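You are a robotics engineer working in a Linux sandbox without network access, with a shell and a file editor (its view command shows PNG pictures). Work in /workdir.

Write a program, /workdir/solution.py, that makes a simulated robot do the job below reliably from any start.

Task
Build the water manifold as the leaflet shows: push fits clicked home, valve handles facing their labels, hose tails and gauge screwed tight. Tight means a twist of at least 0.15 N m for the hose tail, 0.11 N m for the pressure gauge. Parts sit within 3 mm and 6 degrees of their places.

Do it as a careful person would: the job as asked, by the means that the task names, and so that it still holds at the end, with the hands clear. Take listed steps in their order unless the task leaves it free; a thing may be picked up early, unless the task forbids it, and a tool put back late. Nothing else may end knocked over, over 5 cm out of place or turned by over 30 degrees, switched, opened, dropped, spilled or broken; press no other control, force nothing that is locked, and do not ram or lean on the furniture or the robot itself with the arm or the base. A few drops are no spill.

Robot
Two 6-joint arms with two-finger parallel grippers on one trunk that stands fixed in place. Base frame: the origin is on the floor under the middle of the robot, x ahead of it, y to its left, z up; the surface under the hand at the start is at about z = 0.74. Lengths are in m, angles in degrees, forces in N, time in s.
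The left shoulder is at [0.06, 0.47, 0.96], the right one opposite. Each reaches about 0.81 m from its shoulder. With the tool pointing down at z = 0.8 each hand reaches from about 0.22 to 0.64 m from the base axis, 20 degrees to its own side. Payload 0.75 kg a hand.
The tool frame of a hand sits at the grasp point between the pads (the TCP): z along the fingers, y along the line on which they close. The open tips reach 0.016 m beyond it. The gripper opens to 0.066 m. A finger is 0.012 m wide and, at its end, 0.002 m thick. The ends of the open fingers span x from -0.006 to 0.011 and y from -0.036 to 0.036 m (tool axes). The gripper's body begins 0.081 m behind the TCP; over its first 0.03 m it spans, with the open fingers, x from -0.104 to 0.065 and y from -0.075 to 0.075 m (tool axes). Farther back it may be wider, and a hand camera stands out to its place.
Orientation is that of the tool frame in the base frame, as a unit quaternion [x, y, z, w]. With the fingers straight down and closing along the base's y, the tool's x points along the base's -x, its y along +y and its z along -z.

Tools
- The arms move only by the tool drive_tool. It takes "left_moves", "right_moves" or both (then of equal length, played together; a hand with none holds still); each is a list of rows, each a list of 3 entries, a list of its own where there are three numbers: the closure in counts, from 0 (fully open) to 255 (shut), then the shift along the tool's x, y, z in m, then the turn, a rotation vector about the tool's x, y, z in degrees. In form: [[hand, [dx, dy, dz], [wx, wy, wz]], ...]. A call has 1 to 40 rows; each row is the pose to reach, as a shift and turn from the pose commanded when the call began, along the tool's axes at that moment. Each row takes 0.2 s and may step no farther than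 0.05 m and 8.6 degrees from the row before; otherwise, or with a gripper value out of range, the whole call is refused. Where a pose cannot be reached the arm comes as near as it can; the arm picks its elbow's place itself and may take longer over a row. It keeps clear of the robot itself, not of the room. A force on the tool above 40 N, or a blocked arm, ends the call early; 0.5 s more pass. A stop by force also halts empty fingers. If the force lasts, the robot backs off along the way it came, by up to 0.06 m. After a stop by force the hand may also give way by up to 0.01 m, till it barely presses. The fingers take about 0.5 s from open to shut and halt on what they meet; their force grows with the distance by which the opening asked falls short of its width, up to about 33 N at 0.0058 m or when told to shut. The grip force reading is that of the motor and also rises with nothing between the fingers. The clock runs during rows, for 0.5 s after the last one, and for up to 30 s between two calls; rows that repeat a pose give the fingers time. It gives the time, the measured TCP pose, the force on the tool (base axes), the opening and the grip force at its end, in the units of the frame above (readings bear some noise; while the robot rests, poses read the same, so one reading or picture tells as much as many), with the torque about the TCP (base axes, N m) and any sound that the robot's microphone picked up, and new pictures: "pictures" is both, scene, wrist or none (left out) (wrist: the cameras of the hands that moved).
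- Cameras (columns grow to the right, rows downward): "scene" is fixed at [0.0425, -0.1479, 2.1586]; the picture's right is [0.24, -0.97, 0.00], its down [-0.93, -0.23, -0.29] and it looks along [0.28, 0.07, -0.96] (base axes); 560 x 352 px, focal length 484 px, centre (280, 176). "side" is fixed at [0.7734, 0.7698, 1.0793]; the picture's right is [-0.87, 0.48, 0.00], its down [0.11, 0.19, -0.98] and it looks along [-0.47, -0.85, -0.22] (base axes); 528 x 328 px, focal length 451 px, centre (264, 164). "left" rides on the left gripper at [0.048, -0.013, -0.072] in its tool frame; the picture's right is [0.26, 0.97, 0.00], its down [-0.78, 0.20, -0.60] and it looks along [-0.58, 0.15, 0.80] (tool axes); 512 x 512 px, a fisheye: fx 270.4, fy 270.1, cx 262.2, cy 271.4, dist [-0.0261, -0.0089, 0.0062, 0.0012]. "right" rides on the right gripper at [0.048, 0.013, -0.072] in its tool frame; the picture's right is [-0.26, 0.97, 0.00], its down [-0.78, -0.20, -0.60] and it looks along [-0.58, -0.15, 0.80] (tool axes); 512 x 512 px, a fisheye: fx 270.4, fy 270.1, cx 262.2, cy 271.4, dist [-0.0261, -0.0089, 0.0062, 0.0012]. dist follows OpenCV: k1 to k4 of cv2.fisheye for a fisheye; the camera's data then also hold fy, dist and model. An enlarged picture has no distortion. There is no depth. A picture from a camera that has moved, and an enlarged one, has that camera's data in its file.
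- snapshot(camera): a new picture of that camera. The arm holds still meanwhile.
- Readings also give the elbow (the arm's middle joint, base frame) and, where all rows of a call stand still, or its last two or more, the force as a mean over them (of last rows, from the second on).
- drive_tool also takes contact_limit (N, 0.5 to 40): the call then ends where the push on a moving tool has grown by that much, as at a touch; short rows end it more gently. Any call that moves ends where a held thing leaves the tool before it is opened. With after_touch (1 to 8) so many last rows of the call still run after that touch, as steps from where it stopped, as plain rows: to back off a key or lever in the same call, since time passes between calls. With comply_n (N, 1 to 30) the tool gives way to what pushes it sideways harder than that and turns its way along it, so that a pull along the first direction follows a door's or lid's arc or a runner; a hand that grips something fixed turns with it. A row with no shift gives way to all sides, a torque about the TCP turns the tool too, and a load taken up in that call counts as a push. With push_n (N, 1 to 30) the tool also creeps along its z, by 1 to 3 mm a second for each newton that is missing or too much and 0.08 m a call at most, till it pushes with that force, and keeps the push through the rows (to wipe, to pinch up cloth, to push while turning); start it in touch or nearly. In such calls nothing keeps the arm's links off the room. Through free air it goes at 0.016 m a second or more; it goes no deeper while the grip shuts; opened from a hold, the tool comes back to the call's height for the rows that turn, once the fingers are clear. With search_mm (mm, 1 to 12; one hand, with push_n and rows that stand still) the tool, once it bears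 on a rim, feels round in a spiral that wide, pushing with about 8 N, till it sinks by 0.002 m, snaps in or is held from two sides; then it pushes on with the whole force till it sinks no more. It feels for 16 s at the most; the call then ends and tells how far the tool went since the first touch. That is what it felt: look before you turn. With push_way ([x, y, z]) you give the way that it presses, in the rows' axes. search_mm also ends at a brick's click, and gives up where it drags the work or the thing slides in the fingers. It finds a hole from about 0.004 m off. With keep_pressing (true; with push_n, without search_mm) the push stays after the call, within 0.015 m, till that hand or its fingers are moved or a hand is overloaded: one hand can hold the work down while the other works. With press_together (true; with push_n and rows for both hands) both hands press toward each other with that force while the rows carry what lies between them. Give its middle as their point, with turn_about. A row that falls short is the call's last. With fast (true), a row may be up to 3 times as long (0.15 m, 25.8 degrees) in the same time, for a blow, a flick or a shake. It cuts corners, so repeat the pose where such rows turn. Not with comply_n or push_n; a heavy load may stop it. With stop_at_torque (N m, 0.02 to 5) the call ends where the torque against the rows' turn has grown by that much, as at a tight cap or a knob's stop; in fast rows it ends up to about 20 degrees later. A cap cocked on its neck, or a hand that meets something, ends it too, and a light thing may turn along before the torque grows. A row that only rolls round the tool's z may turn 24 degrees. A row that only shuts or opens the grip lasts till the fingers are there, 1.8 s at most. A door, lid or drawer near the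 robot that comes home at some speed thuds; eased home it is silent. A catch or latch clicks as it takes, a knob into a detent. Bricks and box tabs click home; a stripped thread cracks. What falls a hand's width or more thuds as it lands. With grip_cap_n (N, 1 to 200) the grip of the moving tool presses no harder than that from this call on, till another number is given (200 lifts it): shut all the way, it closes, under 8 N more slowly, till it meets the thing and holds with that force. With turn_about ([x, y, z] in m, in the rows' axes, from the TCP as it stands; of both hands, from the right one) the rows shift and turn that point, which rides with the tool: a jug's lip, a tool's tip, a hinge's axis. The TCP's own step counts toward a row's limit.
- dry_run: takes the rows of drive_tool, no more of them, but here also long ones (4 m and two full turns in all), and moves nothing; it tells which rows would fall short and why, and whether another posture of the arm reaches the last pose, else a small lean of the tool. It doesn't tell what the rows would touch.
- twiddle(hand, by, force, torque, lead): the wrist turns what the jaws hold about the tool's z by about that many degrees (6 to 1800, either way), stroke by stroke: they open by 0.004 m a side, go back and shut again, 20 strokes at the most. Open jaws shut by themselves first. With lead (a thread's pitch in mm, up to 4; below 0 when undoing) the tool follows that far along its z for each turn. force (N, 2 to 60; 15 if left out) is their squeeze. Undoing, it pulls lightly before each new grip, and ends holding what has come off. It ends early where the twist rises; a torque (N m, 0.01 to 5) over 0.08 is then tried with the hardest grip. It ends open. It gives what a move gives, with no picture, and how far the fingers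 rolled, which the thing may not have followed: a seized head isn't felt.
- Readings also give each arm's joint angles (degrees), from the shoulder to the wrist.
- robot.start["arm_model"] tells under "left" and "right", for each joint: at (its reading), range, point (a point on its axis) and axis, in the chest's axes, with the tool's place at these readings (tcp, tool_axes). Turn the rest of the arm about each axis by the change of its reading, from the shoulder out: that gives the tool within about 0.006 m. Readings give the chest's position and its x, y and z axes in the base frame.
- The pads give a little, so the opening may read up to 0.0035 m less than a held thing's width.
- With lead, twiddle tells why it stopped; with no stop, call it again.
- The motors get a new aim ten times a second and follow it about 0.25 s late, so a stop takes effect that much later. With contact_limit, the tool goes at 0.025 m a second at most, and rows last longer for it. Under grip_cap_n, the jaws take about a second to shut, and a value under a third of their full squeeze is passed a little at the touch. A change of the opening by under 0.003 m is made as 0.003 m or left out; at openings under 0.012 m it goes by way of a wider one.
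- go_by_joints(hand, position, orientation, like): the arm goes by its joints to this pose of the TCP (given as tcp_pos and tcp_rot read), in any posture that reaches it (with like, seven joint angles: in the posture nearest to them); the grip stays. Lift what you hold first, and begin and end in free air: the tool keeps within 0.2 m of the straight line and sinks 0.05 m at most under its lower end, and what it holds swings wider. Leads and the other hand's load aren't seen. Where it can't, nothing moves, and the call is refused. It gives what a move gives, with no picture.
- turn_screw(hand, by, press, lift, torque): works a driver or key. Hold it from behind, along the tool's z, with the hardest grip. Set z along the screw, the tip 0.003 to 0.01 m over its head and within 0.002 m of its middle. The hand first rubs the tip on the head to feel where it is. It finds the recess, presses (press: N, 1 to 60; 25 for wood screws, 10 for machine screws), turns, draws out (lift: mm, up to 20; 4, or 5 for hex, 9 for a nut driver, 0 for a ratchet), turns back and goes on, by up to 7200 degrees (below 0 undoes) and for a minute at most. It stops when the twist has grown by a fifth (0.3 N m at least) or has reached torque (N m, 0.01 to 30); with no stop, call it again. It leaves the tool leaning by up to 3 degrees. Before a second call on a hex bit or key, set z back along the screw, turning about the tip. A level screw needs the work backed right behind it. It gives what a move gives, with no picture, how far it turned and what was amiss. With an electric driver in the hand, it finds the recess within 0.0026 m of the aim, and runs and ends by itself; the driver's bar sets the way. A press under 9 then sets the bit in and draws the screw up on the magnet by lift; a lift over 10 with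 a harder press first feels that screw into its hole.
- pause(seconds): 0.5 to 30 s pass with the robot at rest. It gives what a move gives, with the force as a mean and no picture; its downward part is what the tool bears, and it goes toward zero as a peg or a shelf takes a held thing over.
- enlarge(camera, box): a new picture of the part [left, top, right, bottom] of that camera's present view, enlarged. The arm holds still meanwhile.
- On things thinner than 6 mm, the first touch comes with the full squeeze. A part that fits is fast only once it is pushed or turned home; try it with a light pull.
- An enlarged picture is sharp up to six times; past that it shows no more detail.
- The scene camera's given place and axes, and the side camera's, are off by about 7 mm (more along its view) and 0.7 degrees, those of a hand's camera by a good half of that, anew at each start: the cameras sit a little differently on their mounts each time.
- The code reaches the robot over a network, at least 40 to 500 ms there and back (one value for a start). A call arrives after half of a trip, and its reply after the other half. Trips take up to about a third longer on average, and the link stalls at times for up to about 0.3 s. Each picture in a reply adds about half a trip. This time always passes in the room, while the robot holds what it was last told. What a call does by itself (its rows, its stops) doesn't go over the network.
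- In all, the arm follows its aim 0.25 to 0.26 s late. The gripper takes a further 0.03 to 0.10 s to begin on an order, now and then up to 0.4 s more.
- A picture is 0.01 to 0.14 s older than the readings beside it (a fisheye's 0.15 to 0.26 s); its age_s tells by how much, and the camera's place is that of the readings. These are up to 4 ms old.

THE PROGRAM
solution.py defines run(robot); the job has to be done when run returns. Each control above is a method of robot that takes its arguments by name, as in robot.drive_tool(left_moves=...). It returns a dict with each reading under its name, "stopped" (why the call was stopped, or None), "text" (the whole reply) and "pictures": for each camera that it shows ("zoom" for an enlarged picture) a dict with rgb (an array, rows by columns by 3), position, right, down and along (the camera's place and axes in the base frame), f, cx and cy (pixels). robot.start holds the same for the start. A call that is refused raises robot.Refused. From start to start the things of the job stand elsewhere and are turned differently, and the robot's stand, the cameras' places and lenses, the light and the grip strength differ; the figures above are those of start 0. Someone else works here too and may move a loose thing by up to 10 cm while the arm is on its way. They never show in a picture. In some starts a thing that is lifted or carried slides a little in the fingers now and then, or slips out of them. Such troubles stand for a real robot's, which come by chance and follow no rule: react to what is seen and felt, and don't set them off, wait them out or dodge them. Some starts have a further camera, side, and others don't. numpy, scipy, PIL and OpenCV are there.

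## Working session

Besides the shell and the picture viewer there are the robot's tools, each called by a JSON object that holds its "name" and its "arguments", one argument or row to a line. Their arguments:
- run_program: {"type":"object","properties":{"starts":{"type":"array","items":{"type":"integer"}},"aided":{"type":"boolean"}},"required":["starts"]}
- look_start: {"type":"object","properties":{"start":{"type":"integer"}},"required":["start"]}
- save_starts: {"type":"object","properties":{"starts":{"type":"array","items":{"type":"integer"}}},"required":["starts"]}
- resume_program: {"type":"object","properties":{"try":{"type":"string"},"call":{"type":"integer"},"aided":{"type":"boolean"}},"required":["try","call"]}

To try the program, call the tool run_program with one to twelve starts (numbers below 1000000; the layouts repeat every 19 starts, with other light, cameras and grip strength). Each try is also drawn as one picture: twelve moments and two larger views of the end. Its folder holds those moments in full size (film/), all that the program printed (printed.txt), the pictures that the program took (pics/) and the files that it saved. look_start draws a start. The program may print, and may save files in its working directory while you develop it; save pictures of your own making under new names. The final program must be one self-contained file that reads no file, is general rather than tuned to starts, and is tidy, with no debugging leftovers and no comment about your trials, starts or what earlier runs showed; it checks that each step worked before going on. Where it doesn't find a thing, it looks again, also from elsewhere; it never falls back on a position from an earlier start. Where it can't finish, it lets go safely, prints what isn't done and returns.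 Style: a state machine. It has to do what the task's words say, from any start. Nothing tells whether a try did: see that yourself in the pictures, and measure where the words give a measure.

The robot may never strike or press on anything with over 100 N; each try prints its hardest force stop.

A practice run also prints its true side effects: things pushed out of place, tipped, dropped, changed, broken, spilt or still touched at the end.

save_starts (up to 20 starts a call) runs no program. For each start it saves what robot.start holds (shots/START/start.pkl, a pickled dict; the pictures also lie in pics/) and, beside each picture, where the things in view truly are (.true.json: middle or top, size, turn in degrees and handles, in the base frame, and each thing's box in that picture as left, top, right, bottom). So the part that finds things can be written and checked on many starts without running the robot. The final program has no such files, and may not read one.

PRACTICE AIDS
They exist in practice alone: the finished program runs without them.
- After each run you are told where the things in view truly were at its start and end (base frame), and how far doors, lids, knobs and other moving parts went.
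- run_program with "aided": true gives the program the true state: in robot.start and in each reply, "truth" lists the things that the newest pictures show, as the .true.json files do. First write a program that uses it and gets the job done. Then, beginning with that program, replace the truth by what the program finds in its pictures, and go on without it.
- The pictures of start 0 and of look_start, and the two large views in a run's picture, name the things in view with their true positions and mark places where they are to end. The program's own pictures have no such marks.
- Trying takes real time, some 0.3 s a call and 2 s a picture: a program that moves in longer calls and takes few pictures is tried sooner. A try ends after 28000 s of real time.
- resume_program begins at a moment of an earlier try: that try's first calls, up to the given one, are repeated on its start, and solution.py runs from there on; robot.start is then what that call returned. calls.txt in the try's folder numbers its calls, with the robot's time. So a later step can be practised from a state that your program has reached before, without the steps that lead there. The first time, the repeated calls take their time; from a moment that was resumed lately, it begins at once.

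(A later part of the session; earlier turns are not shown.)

```bash
cd /workdir; cat src/40_arm.py; cat src/30_models.py
```

```text
# ---------------------------------------------------------------------------------- the arms
SHOULDER = dict(left=(0.06, 0.47, 0.96), right=(0.06, -0.47, 0.96))
UPPER_ARM, FOREARM, HAND_LENGTH = (0.06, 0.0, 0.3), 0.3, 0.1997
LOWEST = np.array([-40, -60, 30, -170, -100, -170])      # joint angles that the program keeps within
HIGHEST = np.array([85, 68, 152, 170, 115, 170])
LEAST_PITCH = 9                                          # the wrist is singular at zero
MOST_ROWS = 40
COMPLIANCE = np.array([0.13, 0.13, 0.11, 0.65, 0.35, 0.65])      # degrees per N m


def joint_frames(side, q):
    """The frames of the six joints and of the tool, in the base frame."""
    s = -1 if side == 'left' else 1
    q = np.moveaxis(np.asarray(q, float), -1, 0)
    links = (shift(*SHOULDER[side]) @ rz(s * q[0]), ry(q[1]), shift(*UPPER_ARM) @ ry(q[2] - 90),
             shift(FOREARM) @ rx(s * q[3]), ry(q[4]), rx(s * q[5]), shift(HAND_LENGTH) @ ry(90))
    return list(itertools.accumulate(links, np.matmul))


def forward(side, q):
    return joint_frames(side, q)[-1]


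def inverse(side, T, flipped=False):
    """The joint angles for tool poses (NaN where out of reach); flipped bends the wrist the other way."""
    s = -1 if side == 'left' else 1
    wrist = T[..., :3, 3] - HAND_LENGTH * T[..., :3, 2] - SHOULDER[side]
    azimuth, out, far = heading(wrist), np.hypot(wrist[..., 0], wrist[..., 1]), norm(wrist, axis=-1)
    upper, offset = norm(UPPER_ARM), deg(np.arctan2(UPPER_ARM[0], UPPER_ARM[2]))
    with np.errstate(invalid='ignore'):
        rise = np.arccos((upper ** 2 + far ** 2 - FOREARM ** 2) / (2 * upper * far))
        bend = np.arccos((far ** 2 - upper ** 2 - FOREARM ** 2) / (2 * upper * FOREARM))
    shoulder, elbow = deg(np.arctan2(out, wrist[..., 2]) - rise) - offset, deg(bend) + offset
    M = ry(90 - shoulder - elbow) @ rz(-azimuth) @ T @ ry(-90)
    way = np.where(flipped, -1, 1)
    return np.stack([s * azimuth, shoulder, elbow, s * deg(np.arctan2(way * M[..., 1, 0], -way * M[..., 2, 0])),
                     way * deg(np.arccos(np.clip(M[..., 0, 0], -1, 1))),
                     s * deg(np.arctan2(way * M[..., 0, 1], way * M[..., 0, 2]))], -1)


def jacobian(side, q, point=None):
    """How a point of the hand (the TCP if none) moves and turns with each joint, per radian."""
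    s = -1 if side == 'left' else 1
    frames = np.array(joint_frames(side, q))
    axes = frames[np.arange(6), :3, [2, 1, 1, 0, 1, 0]] * np.array([s, 1, 1, s, 1, s])[:, None]
    point = frames[6, :3, 3] if point is None else point
    return np.hstack([np.cross(axes, point - frames[:6, :3, 3]), axes]).T


def gravity_torques(side, q):
    frames = joint_frames(side, q)
    shoulder, elbow, wrist = (frames[k][:3, 3] for k in (0, 2, 3))
    masses = ((0.8, (shoulder + elbow) / 2, 2), (0.75, (elbow + wrist) / 2, 3),
              (1.0, wrist + 0.08 * frames[6][:3, 2], 6))
    return sum(-9.81 * kg * jacobian(side, q, at)[2] * (np.arange(6) < joints) for kg, at, joints in masses)


class Trouble(Exception):
    """A step did not go as planned; the state machine recovers from it."""


class Arm:
    """One arm: its calibration against the board, and moves that make up for sag and friction."""

    def __init__(self, robot, side, board):
        self.robot, self.side = robot, side
        self.board = board                  # the board's pose, as this arm finds it
        self.offsets = np.zeros(6)          # true joint angles less the readings
        self.cov = np.diag(np.r_[rad([1.5, 1.5, 1.5, 2.5, 2.5, 4]), 0.02, 0.02, 0.004, rad([0.1, 0.1, 0.8])] ** 2)
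        self.mount = None                   # the tool's pose in the hand camera's frame
        self.tint = None                    # that camera's colour cast
        self.bias = np.zeros(6)             # the lag of each joint that the model of sag and friction misses
        self.closure, self.squeeze, self.heard = 0, 200, ''
        self.take(robot.start)
        self.at_rest()

    def at_rest(self):
        """Takes the motors' command to be what holds the arm where it is, as it is after any stop."""
        self.way = np.zeros(6)
        self.command = self.q + self.lead(self.q, self.way)

    def take(self, reply):
        """Notes the readings of a reply. The tool's pose reads finer than the joints, so both are used."""
        side = self.side
        q = np.delete(np.array(reply[side + '_joint angles'], float), 2)
        T = forward(side, q)
        turned = Rotation.from_quat(reply[side + '_tcp_rot']) * Rotation.from_matrix(T[:3, :3].T)
        weight = 1 / np.array([1e-4] * 3 + [6e-4] * 3)
        A = jacobian(side, q) * weight[:, None]
        miss = np.r_[reply[side + '_tcp_pos'] - T[:3, 3], turned.as_rotvec()] * weight
        self.q = q + deg(np.linalg.solve(A.T @ A + np.eye(6) / rad(0.035) ** 2, A.T @ miss))
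        self.opening = reply[side + '_opening']
        back = self.board[:3, :3].T
        self.force = back @ reply.get(side + '_mean force', reply[side + '_ft_force'])
        self.torque = back @ reply[side + '_ft_torque']
        self.reply = reply
        self.heard += ' '.join(re.findall('^heard:.*', reply['text'], re.MULTILINE))
        return reply

    def tool(self, q=None):
        """The tool's true pose on the board."""
        return inv(self.board) @ forward(self.side, (self.q if q is None else q) + self.offsets)

    def camera(self):
        return self.tool() @ inv(self.mount)

    def joints(self, T, flipped=None):
        """The joint readings at which the tool truly has the poses T."""
        return inverse(self.side, self.board @ T, self.q[4] < 0 if flipped is None else flipped) - self.offsets

    def sight(self):
        """How the board would seem to move with each error of the calibration."""
        J = jacobian(self.side, self.q + self.offsets, np.zeros(3))
        return np.hstack([-adjoint(inv(self.board)) @ J, np.eye(6)])

    def slack(self):
        """What the calibration cannot explain, as a motion of the board."""
        return spread(0.5, 0.25, self.tool() @ shift(z=-0.1))

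    def board_doubt(self):
        H = self.sight()
        return H @ self.cov @ H.T + self.slack()

    def calibrate(self, fit):
        """Learns from a fit of the board in this arm's camera."""
        H = self.sight()
        gain = self.cov @ H.T @ np.linalg.inv(self.board_doubt() + fit.cov)
        step = gain @ untwist(self.camera() @ fit.T)
        self.offsets = self.offsets + deg(step[:6])
        self.board = self.board @ twist(step[6:])
        self.cov = self.cov - gain @ H @ self.cov
        self.cov[6:, 6:] += spread([0.25, 0.25, 0], [0, 0, 0.04])      # the board is loose

    def lead(self, q, way, wrench=None):
        """How far the command must run ahead of joints that move that way, with that wrench on the work."""
        torque = gravity_torques(self.side, q)
        if wrench is not None:
            R = self.board[:3, :3]
            torque = torque - jacobian(self.side, q).T @ np.r_[R @ wrench[:3], R @ wrench[3:]]
        friction = np.array([0.1, 0.2, 0.33, 0.24, 0.22, 0.24]) + [0, 0.075, 0, 0, 0, 0] * np.abs(torque)
        return self.bias + [0, -0.15, 0, 0, -0.07, 0] - COMPLIANCE * torque + way * friction

    def go(self, q, splits=3):
        """Goes by the joints, in free air; where the robot finds no such way, in shorter legs."""
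        way = np.clip(self.way + (q - self.q) / 0.05, -1, 1)
        command = q + self.lead(q, way) - self.bias / 2
        aim = forward(self.side, command)
        try:
            self.take(self.robot.go_by_joints(
                hand=self.side, position=aim[:3, 3].tolist(), like=np.insert(command, 2, 0).tolist(),
                orientation=Rotation.from_matrix(aim[:3, :3]).as_quat().tolist()))
            self.command, self.way, self.bias = command, way, self.bias / 2
        except self.robot.Refused as refusal:
            log('REFUSED', splits, self.side, self.q.round(), q.round(), refusal)  #dev
            if splits:
                stops = self.q + np.outer((0.5, 0.35, 0.65), q - self.q)
                self.go(max(stops, key=lambda stop: min(abs(stop[4]), LEAST_PITCH)), splits - 1)
                self.go(q, splits - 1)
            elif q[4] * self.q[4] > 0:
                self.follow([q])
        self.check_arrival(q)

    def glide(self, q):
        """Goes the same way gently, in rows; these cannot pass a straight wrist."""
        n = int(np.ceil((np.abs(q - self.q) / [3, 3, 3, 6, 6, 6]).max()))
        path = np.linspace(self.q, q, n + 1)[1:]
        straight = np.flatnonzero(np.abs(path[:-1, 4]) < LEAST_PITCH)
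        if len(straight):
            self.follow(path[:straight[0]])
            self.go(path[straight[-1] + 1])
            path = path[straight[-1] + 2:]
        self.follow(path)
        self.check_arrival(q)

    def check_arrival(self, q):
        if self.reply['stopped'] or np.abs(self.q - q).max() > 5:
            self.at_rest()
            raise Trouble(f'the {self.side} arm did not get where it was sent')

    def send(self, commands, **options):
        """Plays joint commands as rows of drive_tool, with more rows between those too far apart."""
        steps = []
        for before, command in zip([self.command] + list(commands), commands):
            poses = forward(self.side, np.linspace(before, command, 9))
            d = np.array([untwist(T) for T in inv(poses[:-1]) @ poses[1:]]) * 8
            n = 1 + int(max(norm(d[:, :3], axis=1).max() / 0.04, deg(norm(d[:, 3:], axis=1)).max() / 7.5))
            steps += list(np.linspace(before, command, n + 1)[1:])
        pictures = options.pop('pictures', 'none')
        while steps:
            moves = [untwist(T) for T in inv(forward(self.side, self.command)) @ forward(self.side, steps[:MOST_ROWS])]
            moves = list(itertools.takewhile(lambda d: norm(d[3:]) < rad(150), moves))
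            rows = [[self.closure, d[:3].tolist(), deg(d[3:]).tolist()] for d in moves]
            try:
                self.take(self.robot.drive_tool(**{self.side + '_moves': rows}, **options, grip_cap_n=self.squeeze,
                                                pictures=pictures if len(rows) == len(steps) else 'none'))
            except self.robot.Refused as refusal:
                raise Trouble(f'the {self.side} arm refused a move: {refusal}')
            self.command, steps = steps[len(rows) - 1], steps[len(rows):]
            if self.reply['stopped']:
                self.at_rest()
                break
        return self.reply

    def follow(self, path, hold=0, wrench=None, joints=6, **options):
        """Follows joint angles, one row each; only so many joints from the shoulder get a new command.

        With a wrench it works against something, and a stop is no trouble."""
        if not len(path):
            return
        if not np.isfinite(path).all():
            raise Trouble(f'the {self.side} arm cannot reach there')
        commands, before, start = [], self.q, self.q
        for q in path:
            self.way = np.clip(self.way + (q - before) / 0.04, -1, 1)
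            commands.append(np.where(np.arange(6) < joints, q + self.lead(q, self.way, wrench), self.command))
            before = q
        stopped = self.send(commands + commands[-1:] * hold, **options)['stopped']
        if wrench is None:
            if stopped:
                raise Trouble(f'the {self.side} arm was {stopped}')
            asked = (np.abs(self.way) > 0.9) & (np.abs(path[-1] - start) > 0.04) & (np.arange(6) < joints)
            gain = np.array([0.6, 0.6, 0.6, 0.15, 0.5, 0.15])
            self.bias += asked * gain * np.clip(path[-1] - self.q, -0.4, 0.4)

    def line(self, goal, pace=0.02, **options):
        """Moves the tool straight to a pose, by the pace in each row."""
        start = self.tool()
        d = untwist(inv(start) @ goal)
        n = int(max(1, np.ceil(norm(d[:3]) / pace), np.ceil(deg(norm(d[3:])) / 5)))
        self.follow(self.joints(np.array([start @ twist(d * k / n) for k in range(1, n + 1)])), **options)

    def settle(self, point, goal, within=0.6 * MM, tries=4):
        """Brings a point of the hand (tool frame) to the goal, with the large joints alone."""
        for _ in range(tries):
            here = apply(self.tool(), point)
            if norm((goal - here) * [1, 1, 0.6]) < within:
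                break
            J = jacobian(self.side, self.q + self.offsets, apply(self.board, here))[:3, :3]
            step = deg(np.linalg.solve(J, self.board[:3, :3] @ (goal - here)))
            self.follow([self.q + np.r_[step, 0, 0, 0]], joints=3)
        return goal - apply(self.tool(), point)

    def grip(self, opening, squeeze=None, hold=0, **options):
        """Moves the fingers only."""
        self.closure = int(np.clip(255 * (1 - opening / WIDEST), 0, 255))
        self.squeeze = squeeze or self.squeeze
        return self.send([self.command] * (1 + hold), **options)


# ------------------------------------------------------------------- the board and the parts
TABLE_EDGE, BOARD_TOP, STRIP_TOP, PLATE_TOP, PIPE_AXIS, SOCKET_TOP = -225, 12, 24, 26, 47.5, 80     # mm
SOCKET_X, SOCKET_Y = 12, (127.5, 42.5, -42.5, -127.5)
STRIPS = ((15, 250, 95, ((-70, 13.5), (0, 13.5), (70, 13.5))),      # x, y, half length, holes
          (15, -250, 95, ((-70, 8.5), (0, 8.5), (70, 8.5))),
          (-15, -320, 65, ((-40, 13.5), (40, 7))))
PIPE_FRAME = shift(SOCKET_X * MM, 0, PIPE_AXIS * MM) @ rx(-90)


def sleeve(z0, z1, r, material, frame, edge=0):
    corners = ((z0, 0), (z0, r - edge), (z0 + edge, r), (z1 - edge, r), (z1, r - edge), (z1, 0))
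    return Revolved([c + (material,) for c in dict.fromkeys(corners)], frame)


def socket_solid(y):
    profile = [(-24, 16.65, 'pvc'), (-1.2, 16.65, 'pvc'), (0, 15.5, 'pvc'), (0, 13.8, 'pvc'), (-1.1, 12.7, 'pvc'),
               (-18, 12.7, 'bore'), (-18, 0, 'bore')]
    return Revolved(profile, shift(SOCKET_X * MM, y * MM, SOCKET_TOP * MM))


def board_solids():
    solids = [cuboid((-55, 55), (-190, 190), (BOARD_TOP, PLATE_TOP), 'wood'),
              cuboid((-185, 145), (-400, 400), (0, BOARD_TOP), 'board'),
              Revolved([(-167.5, 15.2, 'pvc'), (166, 15.2, 'pvc')], PIPE_FRAME),
              sleeve(166, 186, 18.6, 'blue', PIPE_FRAME, 1.5), sleeve(-185.5, -167.5, 18.6, 'pvc', PIPE_FRAME, 1.5),
              sleeve(78, 92, 16.4, 'steel', PIPE_FRAME), sleeve(-92, -78, 16.4, 'steel', PIPE_FRAME)]
    for y, label in zip(SOCKET_Y, ('red', 'blue', 'yellow', 'white')):
        solids += [cuboid((-48, -28), (y - 35, y + 35), (PLATE_TOP, PLATE_TOP + 0.2), label),
                   sleeve(y - 28.2, y + 28.2, 16.7, 'pvc', PIPE_FRAME), socket_solid(y)]
    for x, y, half, holes in STRIPS:
        solids.append(cuboid((x - half, x + half), (y - 20, y + 20), (BOARD_TOP, STRIP_TOP), 'wood'))
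        solids += [Revolved([(STRIP_TOP + 0.05, r, 'hole'), (STRIP_TOP + 0.05, 0, 'hole')],
                            shift((x + along) * MM, y * MM)) for along, r in holes]
    return solids


BOARD = board_solids()
TABLE = [cuboid((TABLE_EDGE, 580), (-620, 615), (-30, 0), 'table')]
CLEATS = [((x * x0, x * x1), (y * y0, y * y1), (0, 22)) for x in (-1, 1) for y in (-1, 1)
          for x0, x1, y0, y1 in ((55, 66, 160, 201), (25, 55, 190, 201))]
TRIM = [cuboid(*cleat, 'cleat') for cleat in CLEATS]
TRIM += [cuboid((-20, 44), (y - 7, y + 7), (PLATE_TOP, PLATE_TOP + 1), 'white') for y in (-85, 85)]
LEAFLET = (0, 2), (-212, 212), (0, 302)     # about the middle of its foot, before it leans back
LEAFLET_LEAN = 30
SUPPORTS = [box((TABLE_EDGE, 580), (-620, 615), (-60, 0)), box((-185, 145), (-400, 400), (-60, BOARD_TOP)),
            box((-55, 55), (-190, 190), (0, PLATE_TOP))]
SUPPORTS += [box((x - half, x + half), (y - 20, y + 20), (0, STRIP_TOP)) for x, y, half, _ in STRIPS]
SUPPORTS += [box((x * 25, x * 67), (y * 160, y * 202), (0, 21)) for x in (-1, 1) for y in (-1, 1)]
FIXTURES = SUPPORTS + [drum(-186, 186, 18).moved(PIPE_FRAME), box((-600, 900), (640, 900), (-60, 900))]
FIXTURES += [drum(PIPE_AXIS, SOCKET_TOP, 16.6).moved(shift(SOCKET_X * MM, y * MM)) for y in SOCKET_Y]


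DIRECTIONS = np.array([rz(137.5 * k)[:3, :3] @ (np.sqrt(1 - z * z), 0, z)
                       for k, z in enumerate(np.linspace(-1, 1, 150))])      # spread evenly over a sphere


def ground(xy, margin):
    """The height of what parts may rest on, with its raised areas grown by the margin."""
    height = np.max([(np.abs(xy - b.frame[:2, 3]) < b.half[:2] + margin).all(-1) * (b.frame[2, 3] + b.half[2])
                     for b in SUPPORTS], 0)
    for x, y, _, holes in STRIPS:
        for along, r in holes:
            height[norm(xy - np.array([x + along, y]) * MM, axis=-1) < r * MM - margin] = BOARD_TOP * MM
    return height


class Kind:
    """A kind of part. Its frame has z along its axis, pointing up once it is fitted, and its origin
    at its lower end. Sizes are given in mm.

    hull: (z0, z1, r) of the drums that contain it. stations: (z, r, cost) of the places to grip it.
    lying: (tilt, roll) of the ways it rests on its side. seat: how deep it goes into or over the
    part below it. squeeze: the force to hold it with.
    """

    def __init__(self, name, family, solids, hull, stations, lying, seat, squeeze=200, handle=(), backs=(0, 4, 8, 11)):
        self.name, self.family, self.solids, self.squeeze = name, family, solids, squeeze
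        self.length, self.seat = hull[-1][1] * MM, seat * MM
        self.radius = max(r for _, _, r in hull) * MM
        self.stations, self.backs = np.array(stations) * [MM, MM, 1], np.array(backs) * MM
        self.blocks = [drum(*d) for d in hull] + [box(*b) for b in handle]
        self.is_round = not handle
        self.middle = np.array([0, 0, self.length / 2])
        self.size = np.hypot(self.length / 2, self.radius) + 0.005 * bool(handle)
        ring = rad(np.arange(0, 360, 15))
        rims = [(r * np.cos(a), r * np.sin(a), z) for z0, z1, r in hull
                for z in np.linspace(z0, z1, 2 + int((z1 - z0) / 8)) for a in ring]
        self.corners = np.array(rims + [c for b in handle for c in itertools.product(*b)]) * MM
        self.upright = self.resting(shift())
        self.lying = [self.resting(ry(tilt) @ rz(roll)) for tilt, roll in lying]
        self.rests = [self.upright, self.resting(ry(180))] + self.lying
        self.rests += [self.resting(ry(90) @ rz(roll)) for roll in (-75, -38, 0, 38, 75) if handle]
        self.count = 3 if family in ('washer', 'tail') else 1
        self.templates = {}

    def resting(self, T):
        """The part, turned by T, on the plane z = 0 with its middle over the origin."""
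        x, y, _ = apply(T, self.middle)
        return shift(-x, -y, -apply(T, self.corners)[:, 2].min()) @ T

    def reversed(self, T):
        return T @ shift(z=self.length) @ ry(180)

    def rarity(self, T):
        """A small count against the ways in which a part seldom rests."""
        propped = not self.is_round and T[2, 0] < -0.1
        return 0.1 * (propped or T[2, 2] < (0.9 if self.family in ('washer', 'gauge') else -0.9))

    def template(self, T):
        """The points of the surface that show in a camera that sees the part at T: places, materials, weights."""
        k = (DIRECTIONS @ (inv(T)[:3, 3] - self.middle)).argmax()
        if k not in self.templates:
            far, step = 1.0, self.size / 13
            u, v = np.mgrid[-13:14, -13:14].reshape(2, -1) * step
            way = DIRECTIONS[k]
            eye = shift(*self.middle) @ rz(heading(way)) @ ry(180 + deg(np.arccos(way[2]))) @ shift(z=-far)
            rays = unit(np.c_[u, v, 0 * u + far])
            depth, mat, _ = cast([(self.solids, inv(eye))], rays)
            i = np.flatnonzero(mat)
            telling = np.isin(mat[i], [MAT[m] for m in ('red', 'blue', 'yellow')]) & (self.family != 'adaptor')
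            self.templates[k] = apply(eye, rays[i] * depth[i, None]), mat[i], (1 + telling) * (step / MM) ** 2
        return self.templates[k]


def riser_kind(colour, n):
    profile = [(15, 0, 'bore'), (15, 10.1, 'bore'), (0, 10.1, 'bore'), (0, 11.45, 'pvc'), (0.9, 12.35, 'pvc'),
               (n - 33.2, 12.35, 'pvc'), (n - 20.9, 12.35, colour), (n - 0.9, 12.35, 'pvc'), (n, 11.45, 'pvc'),
               (n, 10.1, 'pvc'), (n - 15, 10.1, 'bore'), (n - 15, 0, 'bore')]
    stations = [(z, 12.5, abs(z - 0.5 * n - 8) / 60) for z in np.arange(n - 11, 10, -11)]
    return Kind(colour + ' riser', 'riser', [Revolved(profile)], [(0, n, 12.5)], stations, [(90, 0)], 18)


def valve_kind(colour):
    profile = [(18, 0, 'bore'), (18, 12.7, 'bore'), (1.1, 12.7, 'bore'), (0, 13.8, 'pvc'), (0, 15.5, 'pvc'),
               (1.2, 16.65, 'pvc'), (18.3, 16.65, 'pvc'), (22.1, 19.45, 'pvc'), (44.2, 19.45, 'pvc'), (50.9, 12.9, 'pvc'),
               (62.3, 12.9, 'pvc'), (63.1, 12.1, 'pvc'), (63.1, 9, 'pvc'), (48, 9, 'bore'), (48, 0, 'bore')]
    handle = (-35.6, -27.9), (-4.8, 4.8), (12.8, 55.2)
    solids = [Revolved(profile), cuboid(*handle, colour),
              Revolved([(17, 7.8, colour), (27.9, 7.8, colour)], shift(z=34 * MM) @ ry(-90))]
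    return Kind(colour + ' valve', 'valve', solids, [(0, 20, 16.7), (20, 45.5, 19.5), (45.5, 49, 16.5), (49, 63, 13)],
                [(33, 19.5, 0), (58, 12.9, 0.8), (61, 12.9, 1.4), (9, 16.7, 0.8), (4, 16.7, 1.3)], [(90, 116), (90, -116)], 18,
                handle=[handle, ((-28, -18), (-7.5, 7.5), (26.5, 41.5))])


RISERS = [riser_kind('red', 55), riser_kind('blue', 72), riser_kind('yellow', 90)]
VALVES = [valve_kind(colour) for colour in ('red', 'blue', 'yellow')]
ADAPTOR = Kind('gauge adaptor', 'adaptor', [Revolved(
    [(0, 0, 'blue'), (0, 11.5, 'blue'), (1, 12.45, 'blue'), (18.5, 12.45, 'blue'), (18.5, 16.65, 'blue'),
     (43.5, 16.65, 'blue'), (44.3, 15.9, 'blue'), (44.3, 10.4, 'blue'), (44.3, 6.25, 'brass'), (32, 6.25, 'black'),
     (32, 0, 'black')])],
    [(0, 18.5, 12.5), (18.5, 44.3, 16.7)], [(33, 16.7, 0), (27, 16.7, 0.1), (9, 12.5, 1)], [(90, 0)], 18)
WASHER = Kind('strainer washer', 'washer', [Revolved(
    [(0, 0, 'steel'), (0, 5, 'steel'), (2.5, 6.85, 'steel'), (11.2, 6.85, 'steel'), (11.2, 12, 'black'),
     (17.8, 12, 'black'), (17.8, 6.85, 'black'), (11.3, 6.85, 'black'), (11.3, 0, 'mesh')])],
    [(0, 11, 6.9), (11, 17.8, 12)], [(14.5, 12, 0)], [(67, 0)], 11.2, squeeze=3, backs=(9, 11, 12.5))
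WEDGED = shift(z=14.5 * MM) @ ry(30) @ shift(*-WASHER.middle)      # a washer caught askew over its seat
TAIL = Kind('hose tail', 'tail', [Revolved(
    [(15.2, 0, 'shade'), (15.2, 13.45, 'shade'), (0, 13.45, 'shade'), (0, 16.8, 'grey'), (1.2, 18.2, 'grey'),
     (17.8, 18.2, 'grey'), (19.1, 17.2, 'grey'), (19.1, 6.4, 'grey'), (26.3, 6.4, 'grey'), (26.3, 7.6, 'grey'),
     (33.2, 6.25, 'grey'), (33.2, 7.6, 'grey'), (40.2, 6.25, 'grey'), (40.2, 7.6, 'grey'), (46.9, 6.25, 'grey'),
     (46.9, 4.8, 'grey'), (35, 4.8, 'shade'), (35, 0, 'shade')])],
    [(0, 19, 18.2), (19, 44, 7.6), (44, 47, 6.3)], [(10, 18, 0), (33, 7.5, 0.8)], [(111, 0)], 15.2)
GAUGE = Kind('pressure gauge', 'gauge', [Revolved(
    [(0, 0, 'brass'), (0, 5, 'brass'), (1, 6, 'brass'), (9.6, 6, 'brass'), (9.6, 8.7, 'brass'), (16, 8.7, 'brass'),
     (16, 19.5, 'black'), (17.5, 21, 'black'), (34.5, 21, 'black'), (36.3, 19.2, 'black'), (36.3, 0, 'white')])],
    [(0, 9.6, 6), (9.6, 16, 9.5), (16, 36.3, 21)], [(27, 21, 0)], [(90, 0), (47, 0)], 8)
KINDS = RISERS + [ADAPTOR] + VALVES + [WASHER, TAIL, GAUGE]


# ---------------------------------------------------------------------------------- the hand
WIDEST = 0.066
FINGER = ((15, (-1.1, 9), 0, 1), (-35, (-18.6, 19), 4.7, 18.2),      # z, x range, inner face, thickness
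          (-50, (-24, 29), 6.1, 24), (-81, (-24, 29), 6.1, 24))


def finger_solids(opening, sections=FINGER, grow=1.0):
    y = opening / MM / 2
    return [Convex([(x + np.sign(x - 4) * grow, side * (y + face), z + grow) for z, xs, inner, thick in sections
                    for x in xs for face in (inner - grow, inner + thick + grow)], 'finger') for side in (-1, 1)]


def hand_spheres():
    """Groups of spheres (x, y, z, r, jaw) that cover the hand; those with a jaw ride with that finger."""
    def row(a, b, n):
        return list(np.linspace(a, b, n))
    groups = []
    for s in (-1, 1):
        groups.append([p for x0, x1 in ((-5, -5), (2.5, 3), (10, 11)) for p in
                       row((x0, s, 15, 1, s), (x1, 5 * s, -4, 4.5, s), 5)])
        groups.append([p for x0, x1 in ((-6, -16), (3, 2), (11, 21)) for p in
                       row((x0, 7.5 * s, -11, 7, s), (x1, 17 * s, -45, 13, s), 4)]
                      + [(x, 18 * s, -66, 16, s) for x in (-11, 13)])
        groups.append([(x, s * y, -94, 21, 0) for x in (-15, 12) for y in (12, 37, 62)])
    groups.append([(54, y, -76, 15, 0) for y in (-13, 13)] + [(36, 0, -84, 14, 0)])
    groups.append([(x, y, z, 21, 0) for x, z in ((-100, -111), (-75, -122)) for y in (-11, 11)]
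                  + [(-45, 0, -128, 22, 0)])
    groups.append([(-5, 0, -122, 32, 0), (0, 0, -160, 46, 0), (0, 0, -200, 46, 0)])
    return [np.array(group, float) * [MM, MM, MM, MM, 1] for group in groups]


def finger_faces():
    """Groups of points on the inner faces of the fingers, which come nearest to what they grip."""
    (z0, xs0, inner0, _), (z1, xs1, inner1, _) = FINGER[:2]
    rows = np.linspace((z0, inner0, *xs0), (z1, inner1, *xs1), 12)
    return [np.array([(x * MM, s * inner * MM, z * MM, 0, s) for z, inner, *xs in rows for x in np.linspace(*xs, 4)])
            for s in (-1, 1)]


HAND, FACES = hand_spheres(), finger_faces()


def tidy(kind, T):
    """The same pose, with a round part turned about its axis so that its y is level."""
    if not kind.is_round:
        return T
    tilt = angle_between(T[:3, 2], [0, 0, 1])
    return shift(*T[:3, 3]) @ rz(heading(T[:3, 2])) @ ry(tilt) @ rz(-heading(T[:3, 2]) * (tilt < 20))


def at_rest(kind, T, margin):
    """The pose in which a part that is let down as at T comes to rest, with its middle over the same point."""
    x, y, _ = apply(T, kind.middle)
    turned = pose(T[:3, :3], (0, 0, 0))
    tilts = np.array([rx(a) @ ry(b) for a in (0, -2, 2) for b in (0, -2, 2)])
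    for _ in range(14):
        trials = (tilts @ turned)[:, :3, :3]
        points = np.einsum('nij,kj->nki', trials, kind.corners - kind.middle)
        heights = (ground(points[..., :2] + [x, y], margin) - points[..., 2]).max(1)
        k = (heights + 0.12 * MM * norm(tilts[:, :2, 2], axis=1) / rad(2)).argmin()
        turned = tilts[k] @ turned
        if k == 0:
            break
    return shift(x, y, heights[k]) @ turned @ shift(*-kind.middle)


def upright_to(T, place):
    """The place, turned about its axis to be as near to T as it can."""
    turned = (inv(place) @ T)[:2, :2]
    return place @ rz(deg(np.arctan2(turned[1, 0] - turned[0, 1], turned[0, 0] + turned[1, 1])))
```

```bash
cd /workdir; cat src/50_planning.py
```

```text
# ---------------------------------------------------------------------------------- planning
BACK_OFF, LIFT = 0.055, 0.045       # the straight ways to and from a grip
FAR = 0.03                          # a gap wider than this is as good as any
LEAST_GAP = -1.8 * MM               # where nothing else will do, a finger may scrape along something
FINGER_GAPS = (0.008, 0.004)        # between an open finger and the part, at each side
AZIMUTHS = np.arange(0, 360, 15.0)
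LEANS = (0, 15, 30, 40, 50, 58, 66, 75, 85, 95, 108, 117, 127, 140, 160, 180)
PLATFORM = box((-400, 205), (-620, 620), (0, 855))      # the robot's own, in the base frame


class Part:
    """One part, where it is, and how far it has got: loose, held, laid (in its place) or fast."""

    def __init__(self, kind, T, *others):
        self.kind, self.T, self.state, self.solids = kind, T, 'loose', kind.solids
        self.others = others        # poses that would look much the same from where it was seen
        self.tried = False          # whether a try at its socket has shown which end is which

    @property
    def middle(self):
        return apply(self.T, self.kind.middle)

    @property
    def mouth(self):
        return apply(self.T, [0, 0, self.kind.length])

    def blocks(self):
        return [block.moved(self.T) for block in self.kind.blocks]


Leg = collections.namedtuple('Leg', 'cost part arm place')      # one arm takes one part to one place


def part_spheres(kind, in_hand):
    """A group of spheres, like those of the hand, for a part that it holds."""
    spheres = [(0, 0, z, kind.radius + 2 * MM) for z in np.linspace(6 * MM, kind.length - 6 * MM, 5)]
    if not kind.is_round:
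        spheres += [(-0.03, 0, z, 0.01) for z in (0.018, 0.033, 0.048)]
    spheres = np.array(spheres)
    return np.c_[apply(in_hand, spheres[:, :3]), spheres[:, 3], np.zeros(len(spheres))]


def clearance(tools, opening, blocks, groups=HAND):
    """The least gap between the blocks and the hand at each of these poses."""
    gaps = np.full(len(tools), FAR)
    if not len(tools):
        return gaps
    position, axes = tools[:, :3, 3], np.ascontiguousarray(np.swapaxes(tools[:, :3, :3], 1, 2))
    blocks = [b for b in blocks if b.distance(position[::1 + len(tools) // 400]).min() < 0.3]
    for group in groups:
        centre = group[:, :3].mean(0)
        size = (norm(group[:, :3] - centre, axis=1) + group[:, 3]).max()
        origin = position + axes[:, 1] * np.reshape(group[0, 4] * opening / 2, (-1, 1))
        middles = origin + centre @ axes
        for block in blocks:
            i = np.flatnonzero((block.distance(middles) - size < gaps) & (gaps > -4 * MM))
            if len(i):
                points = origin[i, None] + group[:, :3] @ axes[i]
                found = block.distance(points.reshape(-1, 3)).reshape(len(i), -1) - group[:, 3]
                gaps[i] = np.minimum(gaps[i], found.min(1))
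    return gaps


def forearm_clearance(arm, q, blocks):
    frames = joint_frames(arm.side, q + arm.offsets)
    elbow, wrist = (apply(inv(arm.board), frames[k][:, :3, 3]) for k in (2, 3))
    points = np.concatenate([wrist + t * (elbow - wrist) for t in (0.15, 0.35, 0.6)])
    tall = [b for b in blocks if b.frame[2, 3] + norm(b.half) > 0.09]
    return np.min([b.distance(points) for b in tall], 0).reshape(3, -1).min(0) - 0.04


def gap_cost(gap):
    scrape = np.where(gap < 0, 7 - 6000 * gap, 0)
    return np.where(gap > LEAST_GAP, 3 * np.exp(-np.maximum(gap, 0) / 0.0025) + scrape, np.inf)


def turning_cost(angle):
    return np.where(np.abs(wrap(angle)) < 1, 0, 2 + np.abs(wrap(angle)) / 90)


def joint_cost(q):
    """How near joint angles are to a limit, to full stretch or to the wrist's singularity."""
    pitch = np.abs(q[..., 4])
    cost = (np.maximum(48 - q[..., 2], 0) / 14) ** 2 + (np.maximum(25 - pitch, 0) / 14) ** 2
    cost += (np.maximum(np.abs(q[..., [3, 5]]) - 140, 0) ** 2).sum(-1) / 900 + 0.4 * (q[..., 4] < 0)
    return np.where(((q > LOWEST) & (q < HIGHEST)).all(-1) & (pitch > LEAST_PITCH), cost, np.inf)


def posture_costs(arm, tools, ways):
    """The cost of reaching each tool pose and the poses on the ways from it, and the joints for it."""
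    cost, joints = np.full(len(tools), np.inf), np.zeros((len(tools), 6))
    wrist = apply(arm.board, tools[:, :3, 3] - HAND_LENGTH * tools[:, :3, 2])
    i = np.flatnonzero((norm(wrist - SHOULDER[arm.side], axis=1) < 0.604) & (wrist[:, 0] > 0.13))
    plain = arm.joints(np.stack([tools[i]] + [way(tools[i]) for way in ways]), False)
    flipped = wrap((plain + arm.offsets) * [1, 1, 1, 1, -1, 1] + [0, 0, 0, 180, 0, 180]) - arm.offsets
    for q in (plain, flipped):
        each = joint_cost(q)
        smooth = (np.abs(q - q[0]).max((0, 2), initial=0) < 50) & (q[..., 4] * q[0, :, 4] > 0).all(0)
        total = np.where(smooth, 0.6 * each[0] + 0.4 * each.max(0), np.inf)
        better = total < cost[i]
        cost[i[better]], joints[i[better]] = total[better], q[0, better]
    return cost, joints


def backed_off(tools):
    return tools @ shift(z=-BACK_OFF)


def lifted(tools):
    return shift(z=LIFT) @ tools


def pad_point(back):
    """The middle of the pads, so far from the TCP toward the tips."""
    return shift(2.5 * MM + 0.1 * back, 0, back)


def open_width(width, gap):
    return np.minimum(width + 2 * gap, WIDEST)


class Grips:
    """The ways to hold a kind of part: tool poses in its frame, by style and by azimuth about its axis."""

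    def __init__(self, kind):
        styles = np.array([(*station, lean, roll, back) for station in kind.stations for lean in LEANS
                           for roll in (0, 180) for back in kind.backs])
        z, radius, cost, self.lean, self.roll, back = styles.T
        self.width = 2 * radius
        held = tool_turn(AZIMUTHS, self.lean[:, None], self.roll[:, None])
        self.poses = shift(z=z[:, None]) @ held @ inv(pad_point(back))[:, None]
        n = 1 if kind.is_round else len(AZIMUTHS)
        tools, width = self.poses[:, :n].reshape(-1, 4, 4), np.repeat(self.width, n)
        gap = np.full(len(tools), -FAR)
        i = np.flatnonzero(clearance(tools, width + 0.002, kind.blocks, FACES) > 0.5 * MM)
        gap[i] = np.min([clearance(tools[i] @ shift(z=-k * 0.012), width[i] + 0.008, kind.blocks) for k in range(3)], 0)
        near = np.where(gap > -0.5 * MM, gap_cost(gap + 0.5 * MM), np.inf)
        self.cost = (cost + (back / 0.01) ** 2 / 2)[:, None] + near.reshape(-1, n) + 0 * AZIMUTHS
        self.usable = np.isfinite(self.cost).any(1, keepdims=True)
        self.blind = (1.5 * (self.roll > 0) * (self.lean > 10) + 0.4 * (self.lean < 25))[:, None]     # a poor view
        self.feeble = 6 * (self.width < 0.02)[:, None]      # too narrow to twist with


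class Planner:
    """Chooses grips, places to set parts down and paths, clear of everything known."""

    def __init__(self, arms):
        self.arms = arms
        self.parts = []
        self.leaflet = []
        self.mirages = []       # parts that were not where they had been seen
        self.last = None        # the style of the grip that was planned last
        self.grips = {kind: Grips(kind) for kind in KINDS if kind not in VALVES}
        self.grips.update(dict.fromkeys(VALVES, Grips(VALVES[0])))

    def obstacles(self, *spared):
        """All but the supports, grown a little: a finger may brush a support, but nothing else."""
        blocks = FIXTURES[len(SUPPORTS):] + self.leaflet + [PLATFORM.moved(inv(self.arms[0].board))]
        blocks += [b for part in self.parts if part not in spared and part.state != 'held' for b in part.blocks()]
        return [Block(b.frame, b.half + 1.5 * MM, b.is_round) for b in blocks]

    def hold_costs(self, arm, tools, width, blocks, ways=(backed_off, lifted)):
        """For tool poses that hold a part so wide: their cost, their joints and how wide to open there."""
        cost, joints = posture_costs(arm, tools, ways)
        width, opening = np.full(len(tools), width), np.zeros(len(tools))
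        i = np.flatnonzero(np.isfinite(cost))
        shut = clearance(tools[i], width[i], SUPPORTS + blocks)
        cost[i[shut <= LEAST_GAP]] = np.inf
        i, shut = i[shut > LEAST_GAP], shut[shut > LEAST_GAP]
        if len(i):
            shut = np.minimum(shut, forearm_clearance(arm, joints[i], blocks))
        best = np.full(len(i), np.inf)
        for extra, gap in zip((0, 0.8), FINGER_GAPS):
            k = np.flatnonzero(best > extra + gap_cost(shut))
            wide, at = open_width(width[i[k]], gap), tools[i[k]]
            free = np.minimum(shut[k], clearance(at, wide, SUPPORTS + blocks))
            for back in (0.015, 0.035):
                free = np.minimum(free, clearance(at @ shift(z=-back), wide, blocks))
            total = extra + gap_cost(free)
            better = total < best[k]
            best[k[better]], opening[i[k[better]]] = total[better], wide[better]
        cost[i] += best
        return cost + 3 * tools[:, 2, 1] ** 2 + np.maximum(tools[:, 2, 2] + 0.45, 0), joints, opening

    def grip_costs(self, arm, kind, places, blocks, wanted, **options):
        """Tables by place, style and azimuth: the cost of the wanted grips, their joints and their opening."""
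        grips, index = self.grips[kind], []
        for n, place in enumerate(places):
            up = place[2] @ grips.poses
            lowest = np.min([up @ point for point in ((0.054, 0, -0.076, 1), (-0.1, 0, -0.111, 1))], 0)
            style, azimuth = np.nonzero(wanted & (up[..., 2] < 0.4) & (np.abs(up[..., 1]) < 0.75) & (lowest > 0.018))
            index.append(np.c_[0 * style + n, style, azimuth])
        n, style, azimuth = index = tuple(np.vstack(index).T)
        tools = np.array(places)[n] @ grips.poses[style, azimuth]
        shape = (len(places),) + grips.cost.shape
        tables = np.full(shape, np.inf, np.float32), np.zeros(shape + (6,), np.float32), np.zeros(shape, np.float32)
        for table, values in zip(tables, self.hold_costs(arm, tools, grips.width[style], blocks, **options)):
            table[index] = values
        return tables

    def pick_costs(self, arm, kind, places, blocks, wanted=True):
        """Costs by what stays the same while a part is carried: a round part's azimuth does not."""
        own = self.grips[kind].cost
        table = self.grip_costs(arm, kind, places, blocks, wanted & np.isfinite(own))[0] + own
        return table.min(-1, keepdims=True) if kind.is_round else table

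    def fit_costs(self, arm, kind, goal, blocks):
        """The same for a part's place in the manifold, where a valve may still be turned."""
        grips = self.grips[kind]
        table = self.grip_costs(arm, kind, [goal], blocks, grips.usable)[0][0] + grips.blind
        if kind.is_round:
            return (table + grips.cost).min(-1, keepdims=True)
        return grips.cost + (table[:, None] + turning_cost(AZIMUTHS - AZIMUTHS[:, None])).min(-1)

    @staticmethod
    def spots(blocks):
        """Free places on the board, spread along it, each with the room around it."""
        x, y = np.meshgrid(np.arange(-0.16, 0.125, 0.01), np.arange(-0.37, 0.375, 0.01))
        points = np.c_[x.ravel(), y.ravel(), np.full(x.size, (BOARD_TOP + 9) * MM)]
        room = np.min([b.distance(points) for b in SUPPORTS[2:] + blocks], 0)
        room = np.minimum(room, 0.035 + np.minimum(0.165 - np.abs(points[:, 0] + 0.02), 0.4 - np.abs(points[:, 1])))
        worth = np.minimum(room, 0.075) - 0.012 * (points[:, 0] > 0.06) - 0.02 * np.abs(points[:, 1])
        spots = []
        while len(spots) < 7 and worth.max() > 0:
            k = worth.argmax()
            spots.append((shift(*points[k, :2], BOARD_TOP * MM), room[k]))
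            worth[norm(points - points[k], axis=1) < 0.085] = 0
        return spots

    def rests(self, part, blocks):
        """Ways to set a part down for a new grip, and a cost for each."""
        kind, rests = part.kind, []
        for spot, room in self.spots(blocks):
            if room > np.hypot(*kind.corners[:, :2].T).max() + 0.008:
                stand = {'riser': 0.6, 'washer': 0.3, 'gauge': 0.8}.get(kind.family, 0)
                rests += [(spot @ rz(yaw) @ kind.upright, stand) for yaw in AZIMUTHS[::24 if kind.is_round else 2]]
            if room > np.hypot(kind.length / 2, kind.radius) + 0.012 and kind is not WASHER:
                lying = min(kind.lying, key=lambda T: norm(T[2, :3] - part.T[2, :3]))
                rests += [(spot @ rz(yaw) @ lying, 0.5) for yaw in AZIMUTHS[::3]]
        return [T for T, _ in rests], np.array([cost for _, cost in rests])

    def least_pick_cost(self, part, blocks):
        return min(self.pick_costs(arm, part.kind, [part.T], blocks).min() for arm in self.arms)

    def route(self, part, goal, spared=(), later=None):
        """The first leg of the cheapest way to bring a part to the goal, with up to two new grips.

        With later, the part is first set down where it can still be taken once these blocks are there."""
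        kind, blocks, regrip = part.kind, self.obstacles(part, *spared), 3.0
        picks = [self.pick_costs(arm, kind, [part.T], blocks)[0] for arm in self.arms]
        best = Leg(np.inf, part, None, None)
        if not any(np.isfinite(pick).any() for pick in picks):
            return best
        blocks = blocks + (later or [])
        fits = [self.fit_costs(arm, kind, goal, blocks) for arm in self.arms]
        for arm, pick, fit in zip(self.arms, picks, fits):
            if later is None and (pick + fit).min() < best.cost:
                best = Leg((pick + fit).min(), part, arm, goal)
        places, extra = self.rests(part, blocks)
        for regrips in (1, 2):
            if best.cost < regrip * regrips + 2.5 or not places:
                break
            rests = [self.pick_costs(arm, kind, places, blocks, np.isfinite(pick) | np.isfinite(fit) | (regrips > 1))
                     for arm, pick, fit in zip(self.arms, picks, fits)]
            onward = extra + regrip + np.min([(rest + fit).min((1, 2)) for rest, fit in zip(rests, fits)], 0)
            if regrips > 1:
                onward = extra + regrip + np.min([(rest + (rest + onward[:, None, None]).min(0)).min((1, 2))
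                                                  for rest in rests], 0)
            for arm, pick, rest in zip(self.arms, picks, rests):
                total = (pick + rest).min((1, 2)) + onward
                if total.min() < best.cost:
                    best = Leg(total.min(), part, arm, places[total.argmin()])
        return best

    def grip(self, arm, part, place, fitting, near=None):
        """The best grip that takes a part to that place: tool pose, joints, width and opening."""
        kind, blocks = part.kind, self.obstacles(part)
        grips = self.grips[kind]
        put = self.fit_costs(arm, kind, place, blocks) if fitting else self.pick_costs(arm, kind, [place], blocks)[0]
        cost, joints, opening = (table[0] for table in
                                 self.grip_costs(arm, kind, [part.T], blocks, np.isfinite(put + grips.cost)))
        total = cost + grips.cost + put + (0 if near is None else np.abs(joints - near).max(-1) / 40)
        key = np.unravel_index(total.argmin(), total.shape)
        if not np.isfinite(total[key]):
            return None
        self.last = grips, key[0]
        return part.T @ grips.poses[key], joints[key].astype(float), grips.width[key[0]], float(opening[key])

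    def regret(self):
        """Makes the last grip, and those like it, less likely to be chosen again."""
        if self.last:
            grips, style = self.last
            grips.cost[(grips.lean == grips.lean[style]) & (grips.roll == grips.roll[style])] += 1.5
        self.last = None

    def placing(self, arm, part, in_hand, width, place, fitting):
        """How to hold a part at a place, given how it sits in the hand: cost, tool pose, joints and opening."""
        turns = np.arange(0, 360, 5.0) if part.kind.is_round or fitting else np.zeros(1)
        tools = place @ rz(turns) @ inv(in_hand)
        cost, joints, opening = self.hold_costs(arm, tools, width, self.obstacles(part))
        k = (cost + (0 if part.kind.is_round else turning_cost(turns))).argmin()
        return cost[k], tools[k], joints[k], opening[k]

    def stroke(self, part, angle):
        """The best grip to turn a standing part about its axis by the angle, or as far as one stroke goes.

        Gives the arm, the tool's pose, its joints, the width, the opening and the stroke's angle."""
        grips, best = self.grips[part.kind], (np.inf, None)
        step, needed = int(np.sign(angle)), int(np.ceil(abs(angle) / AZIMUTHS[1]))
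        for arm in self.arms:
            cost, joints, opening = (table[0] for table in self.grip_costs(
                arm, part.kind, [part.T], self.obstacles(part), grips.usable & (grips.lean[:, None] < 100),
                ways=(backed_off,)))
            smooth = np.abs(np.roll(joints, -step, 1) - joints).max(-1) < 40
            worst, narrowest = cost, opening
            for k in range(1, min(needed, 16) + 1):
                worst = np.where(np.roll(smooth, (1 - k) * step, 1), np.maximum(worst, np.roll(cost, -k * step, 1)), np.inf)
                narrowest = np.minimum(narrowest, np.roll(opening, -k * step, 1))
                total = worst + grips.cost + grips.blind + grips.feeble + 1.5 * np.log2(np.ceil(needed / k))
                key = np.unravel_index(total.argmin(), total.shape)
                if total[key] < best[0]:
                    self.last = grips, key[0]
                    best = total[key], (arm, part.T @ grips.poses[key], joints[key].astype(float), grips.width[key[0]],
                                        float(narrowest[key]), step * min(abs(angle), k * AZIMUTHS[1]))
        return best[1]

    def viewpoint(self, arm, target, azimuth, lean, distance):
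        """The cost and the joints of a view of a point, with the fingers pointing at it about that way."""
        turns = tool_turn(AZIMUTHS, np.arange(0, 61, 15.0)[:, None]).reshape(-1, 4, 4)
        tools, blocks = shift(*target) @ turns @ shift(z=-distance), SUPPORTS + self.obstacles()
        cost, joints = posture_costs(arm, tools, ())
        gap = np.minimum(clearance(tools, WIDEST, blocks), forearm_clearance(arm, joints, blocks))
        cost += gap_cost(gap - 0.02) + angle_between(tools[:, :3, 2], tool_turn(azimuth, lean)[:3, 2]) / 20
        return cost.min(), joints[cost.argmin()]

    def path(self, arm, goal, load=()):
        """Joint angles to go by, from where the arm is to the goal; load holds a held part's spheres.

        The legs between random postures are taken for free until the most promising ones have been checked."""
        blocks, groups, random = SUPPORTS + self.obstacles(), HAND + list(load), np.random.default_rng(0)
        ends = np.array([arm.q, goal])

        def room(q):
            tools = arm.tool(q)
            gap = np.minimum(clearance(tools, arm.opening, blocks, groups), forearm_clearance(arm, q, blocks))
            return tools[:, :3, 3], gap

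        def risk(tcp):
            """Of losing a part that slips out there."""
            beyond = (tcp[..., 0] < -0.19) | (np.abs(tcp[..., 1]) > 0.45)
            return bool(load) * (2500 * np.maximum(tcp[..., 2] - 0.08, 0) + 1000 * beyond)

        def fine(tcp, gap):
            near = end_gaps - 0.2 * np.abs(end_gaps) - 2 * MM + 0.2 * norm(tcp[..., None, :] - end_points, axis=-1)
            return gap > np.minimum(near.min(-1), 0.022)

        end_points, end_gaps = room(ends)
        for count in (60, 250, 600):
            nodes = np.vstack([ends, self.waypoints(arm, ends, count, random)])
            tcp, gap = room(nodes)
            nodes, tcp = nodes[fine(tcp, gap)], tcp[fine(tcp, gap)]
            length = norm(tcp - tcp[:, None], axis=2)
            graph = 30 + np.abs(nodes - nodes[:, None]).max(2) + length * (100 + 0.8 * risk((tcp + tcp[:, None]) / 2))
            checked = np.eye(len(nodes), dtype=bool)
            for _ in range(40):
                far, before = dijkstra(graph, indices=[0, 1], return_predecessors=True)
                if np.isinf(far[1, 0]):
                    break
                stops = [0]
                while stops[-1] != 1:
                    stops.append(before[1, stops[-1]])
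                if checked[stops[:-1], stops[1:]].all():
                    return nodes[stops[1:]]
                promise = np.where(checked, np.inf, far[0, :, None] + graph + far[1])
                a, b = np.unravel_index(np.argsort(promise, axis=None)[:60], graph.shape)
                t = np.linspace(0, 1, 25)[:, None, None]
                way, gap = room((nodes[a] + t * (nodes[b] - nodes[a])).reshape(-1, 6))
                way, gap = way.reshape(len(t), -1, 3), gap.reshape(len(t), -1)
                free = fine(way, gap).all(0) & (norm(way - way[0] - t * (way[-1] - way[0]), axis=2).max(0) < 0.17)
                free &= way[..., 2].min(0) > np.minimum(way[0, :, 2], way[-1, :, 2]) - 0.035
                cost = 30 + np.abs(nodes[a] - nodes[b]).max(1) + 3000 * (FAR - gap.mean(0))
                cost += (norm(np.diff(way, axis=0), axis=2) * (100 + risk(way[1:]))).sum(0)
                graph[a, b] = graph[b, a] = np.where(free, cost, np.inf)
                checked[a, b] = checked[b, a] = True
        raise Trouble(f'no free path for the {arm.side} arm')

    @staticmethod
    def waypoints(arm, ends, count, random):
        """Postures above both ends of a way, drawn in toward the shoulder, and strewn about between them."""
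        t = np.clip(random.uniform(-0.3, 1.3, (count, 1)), 0, 1)
        q = ends[0] + t * (ends[1] - ends[0])
        q[:, 3:] += random.normal(0, 30, (count, 3)) * random.random((count, 1))
        tools, (a, b) = arm.tool(q), arm.tool(ends)[:, :3, 3]
        tools[:, :3, 3] = a + t * (b - a) + random.normal(0, 0.08, (count, 3)) * random.random((count, 1))
        tools[:, 2, 3] = random.uniform(0.07, 0.36, count)
        found = [arm.joints(tools, q[:, 4] < 0)]
        for end in ends:
            found.append(arm.joints(shift(z=np.array([0.03, 0.06, 0.12, 0.2])) @ arm.tool(end), end[4] < 0))
            found.append([np.r_[end[0], -12, 100, wrist] for wrist in (end[3:], (0, 60, 0))])
        found = np.vstack(found)
        return found[np.isfinite(joint_cost(found))]
```

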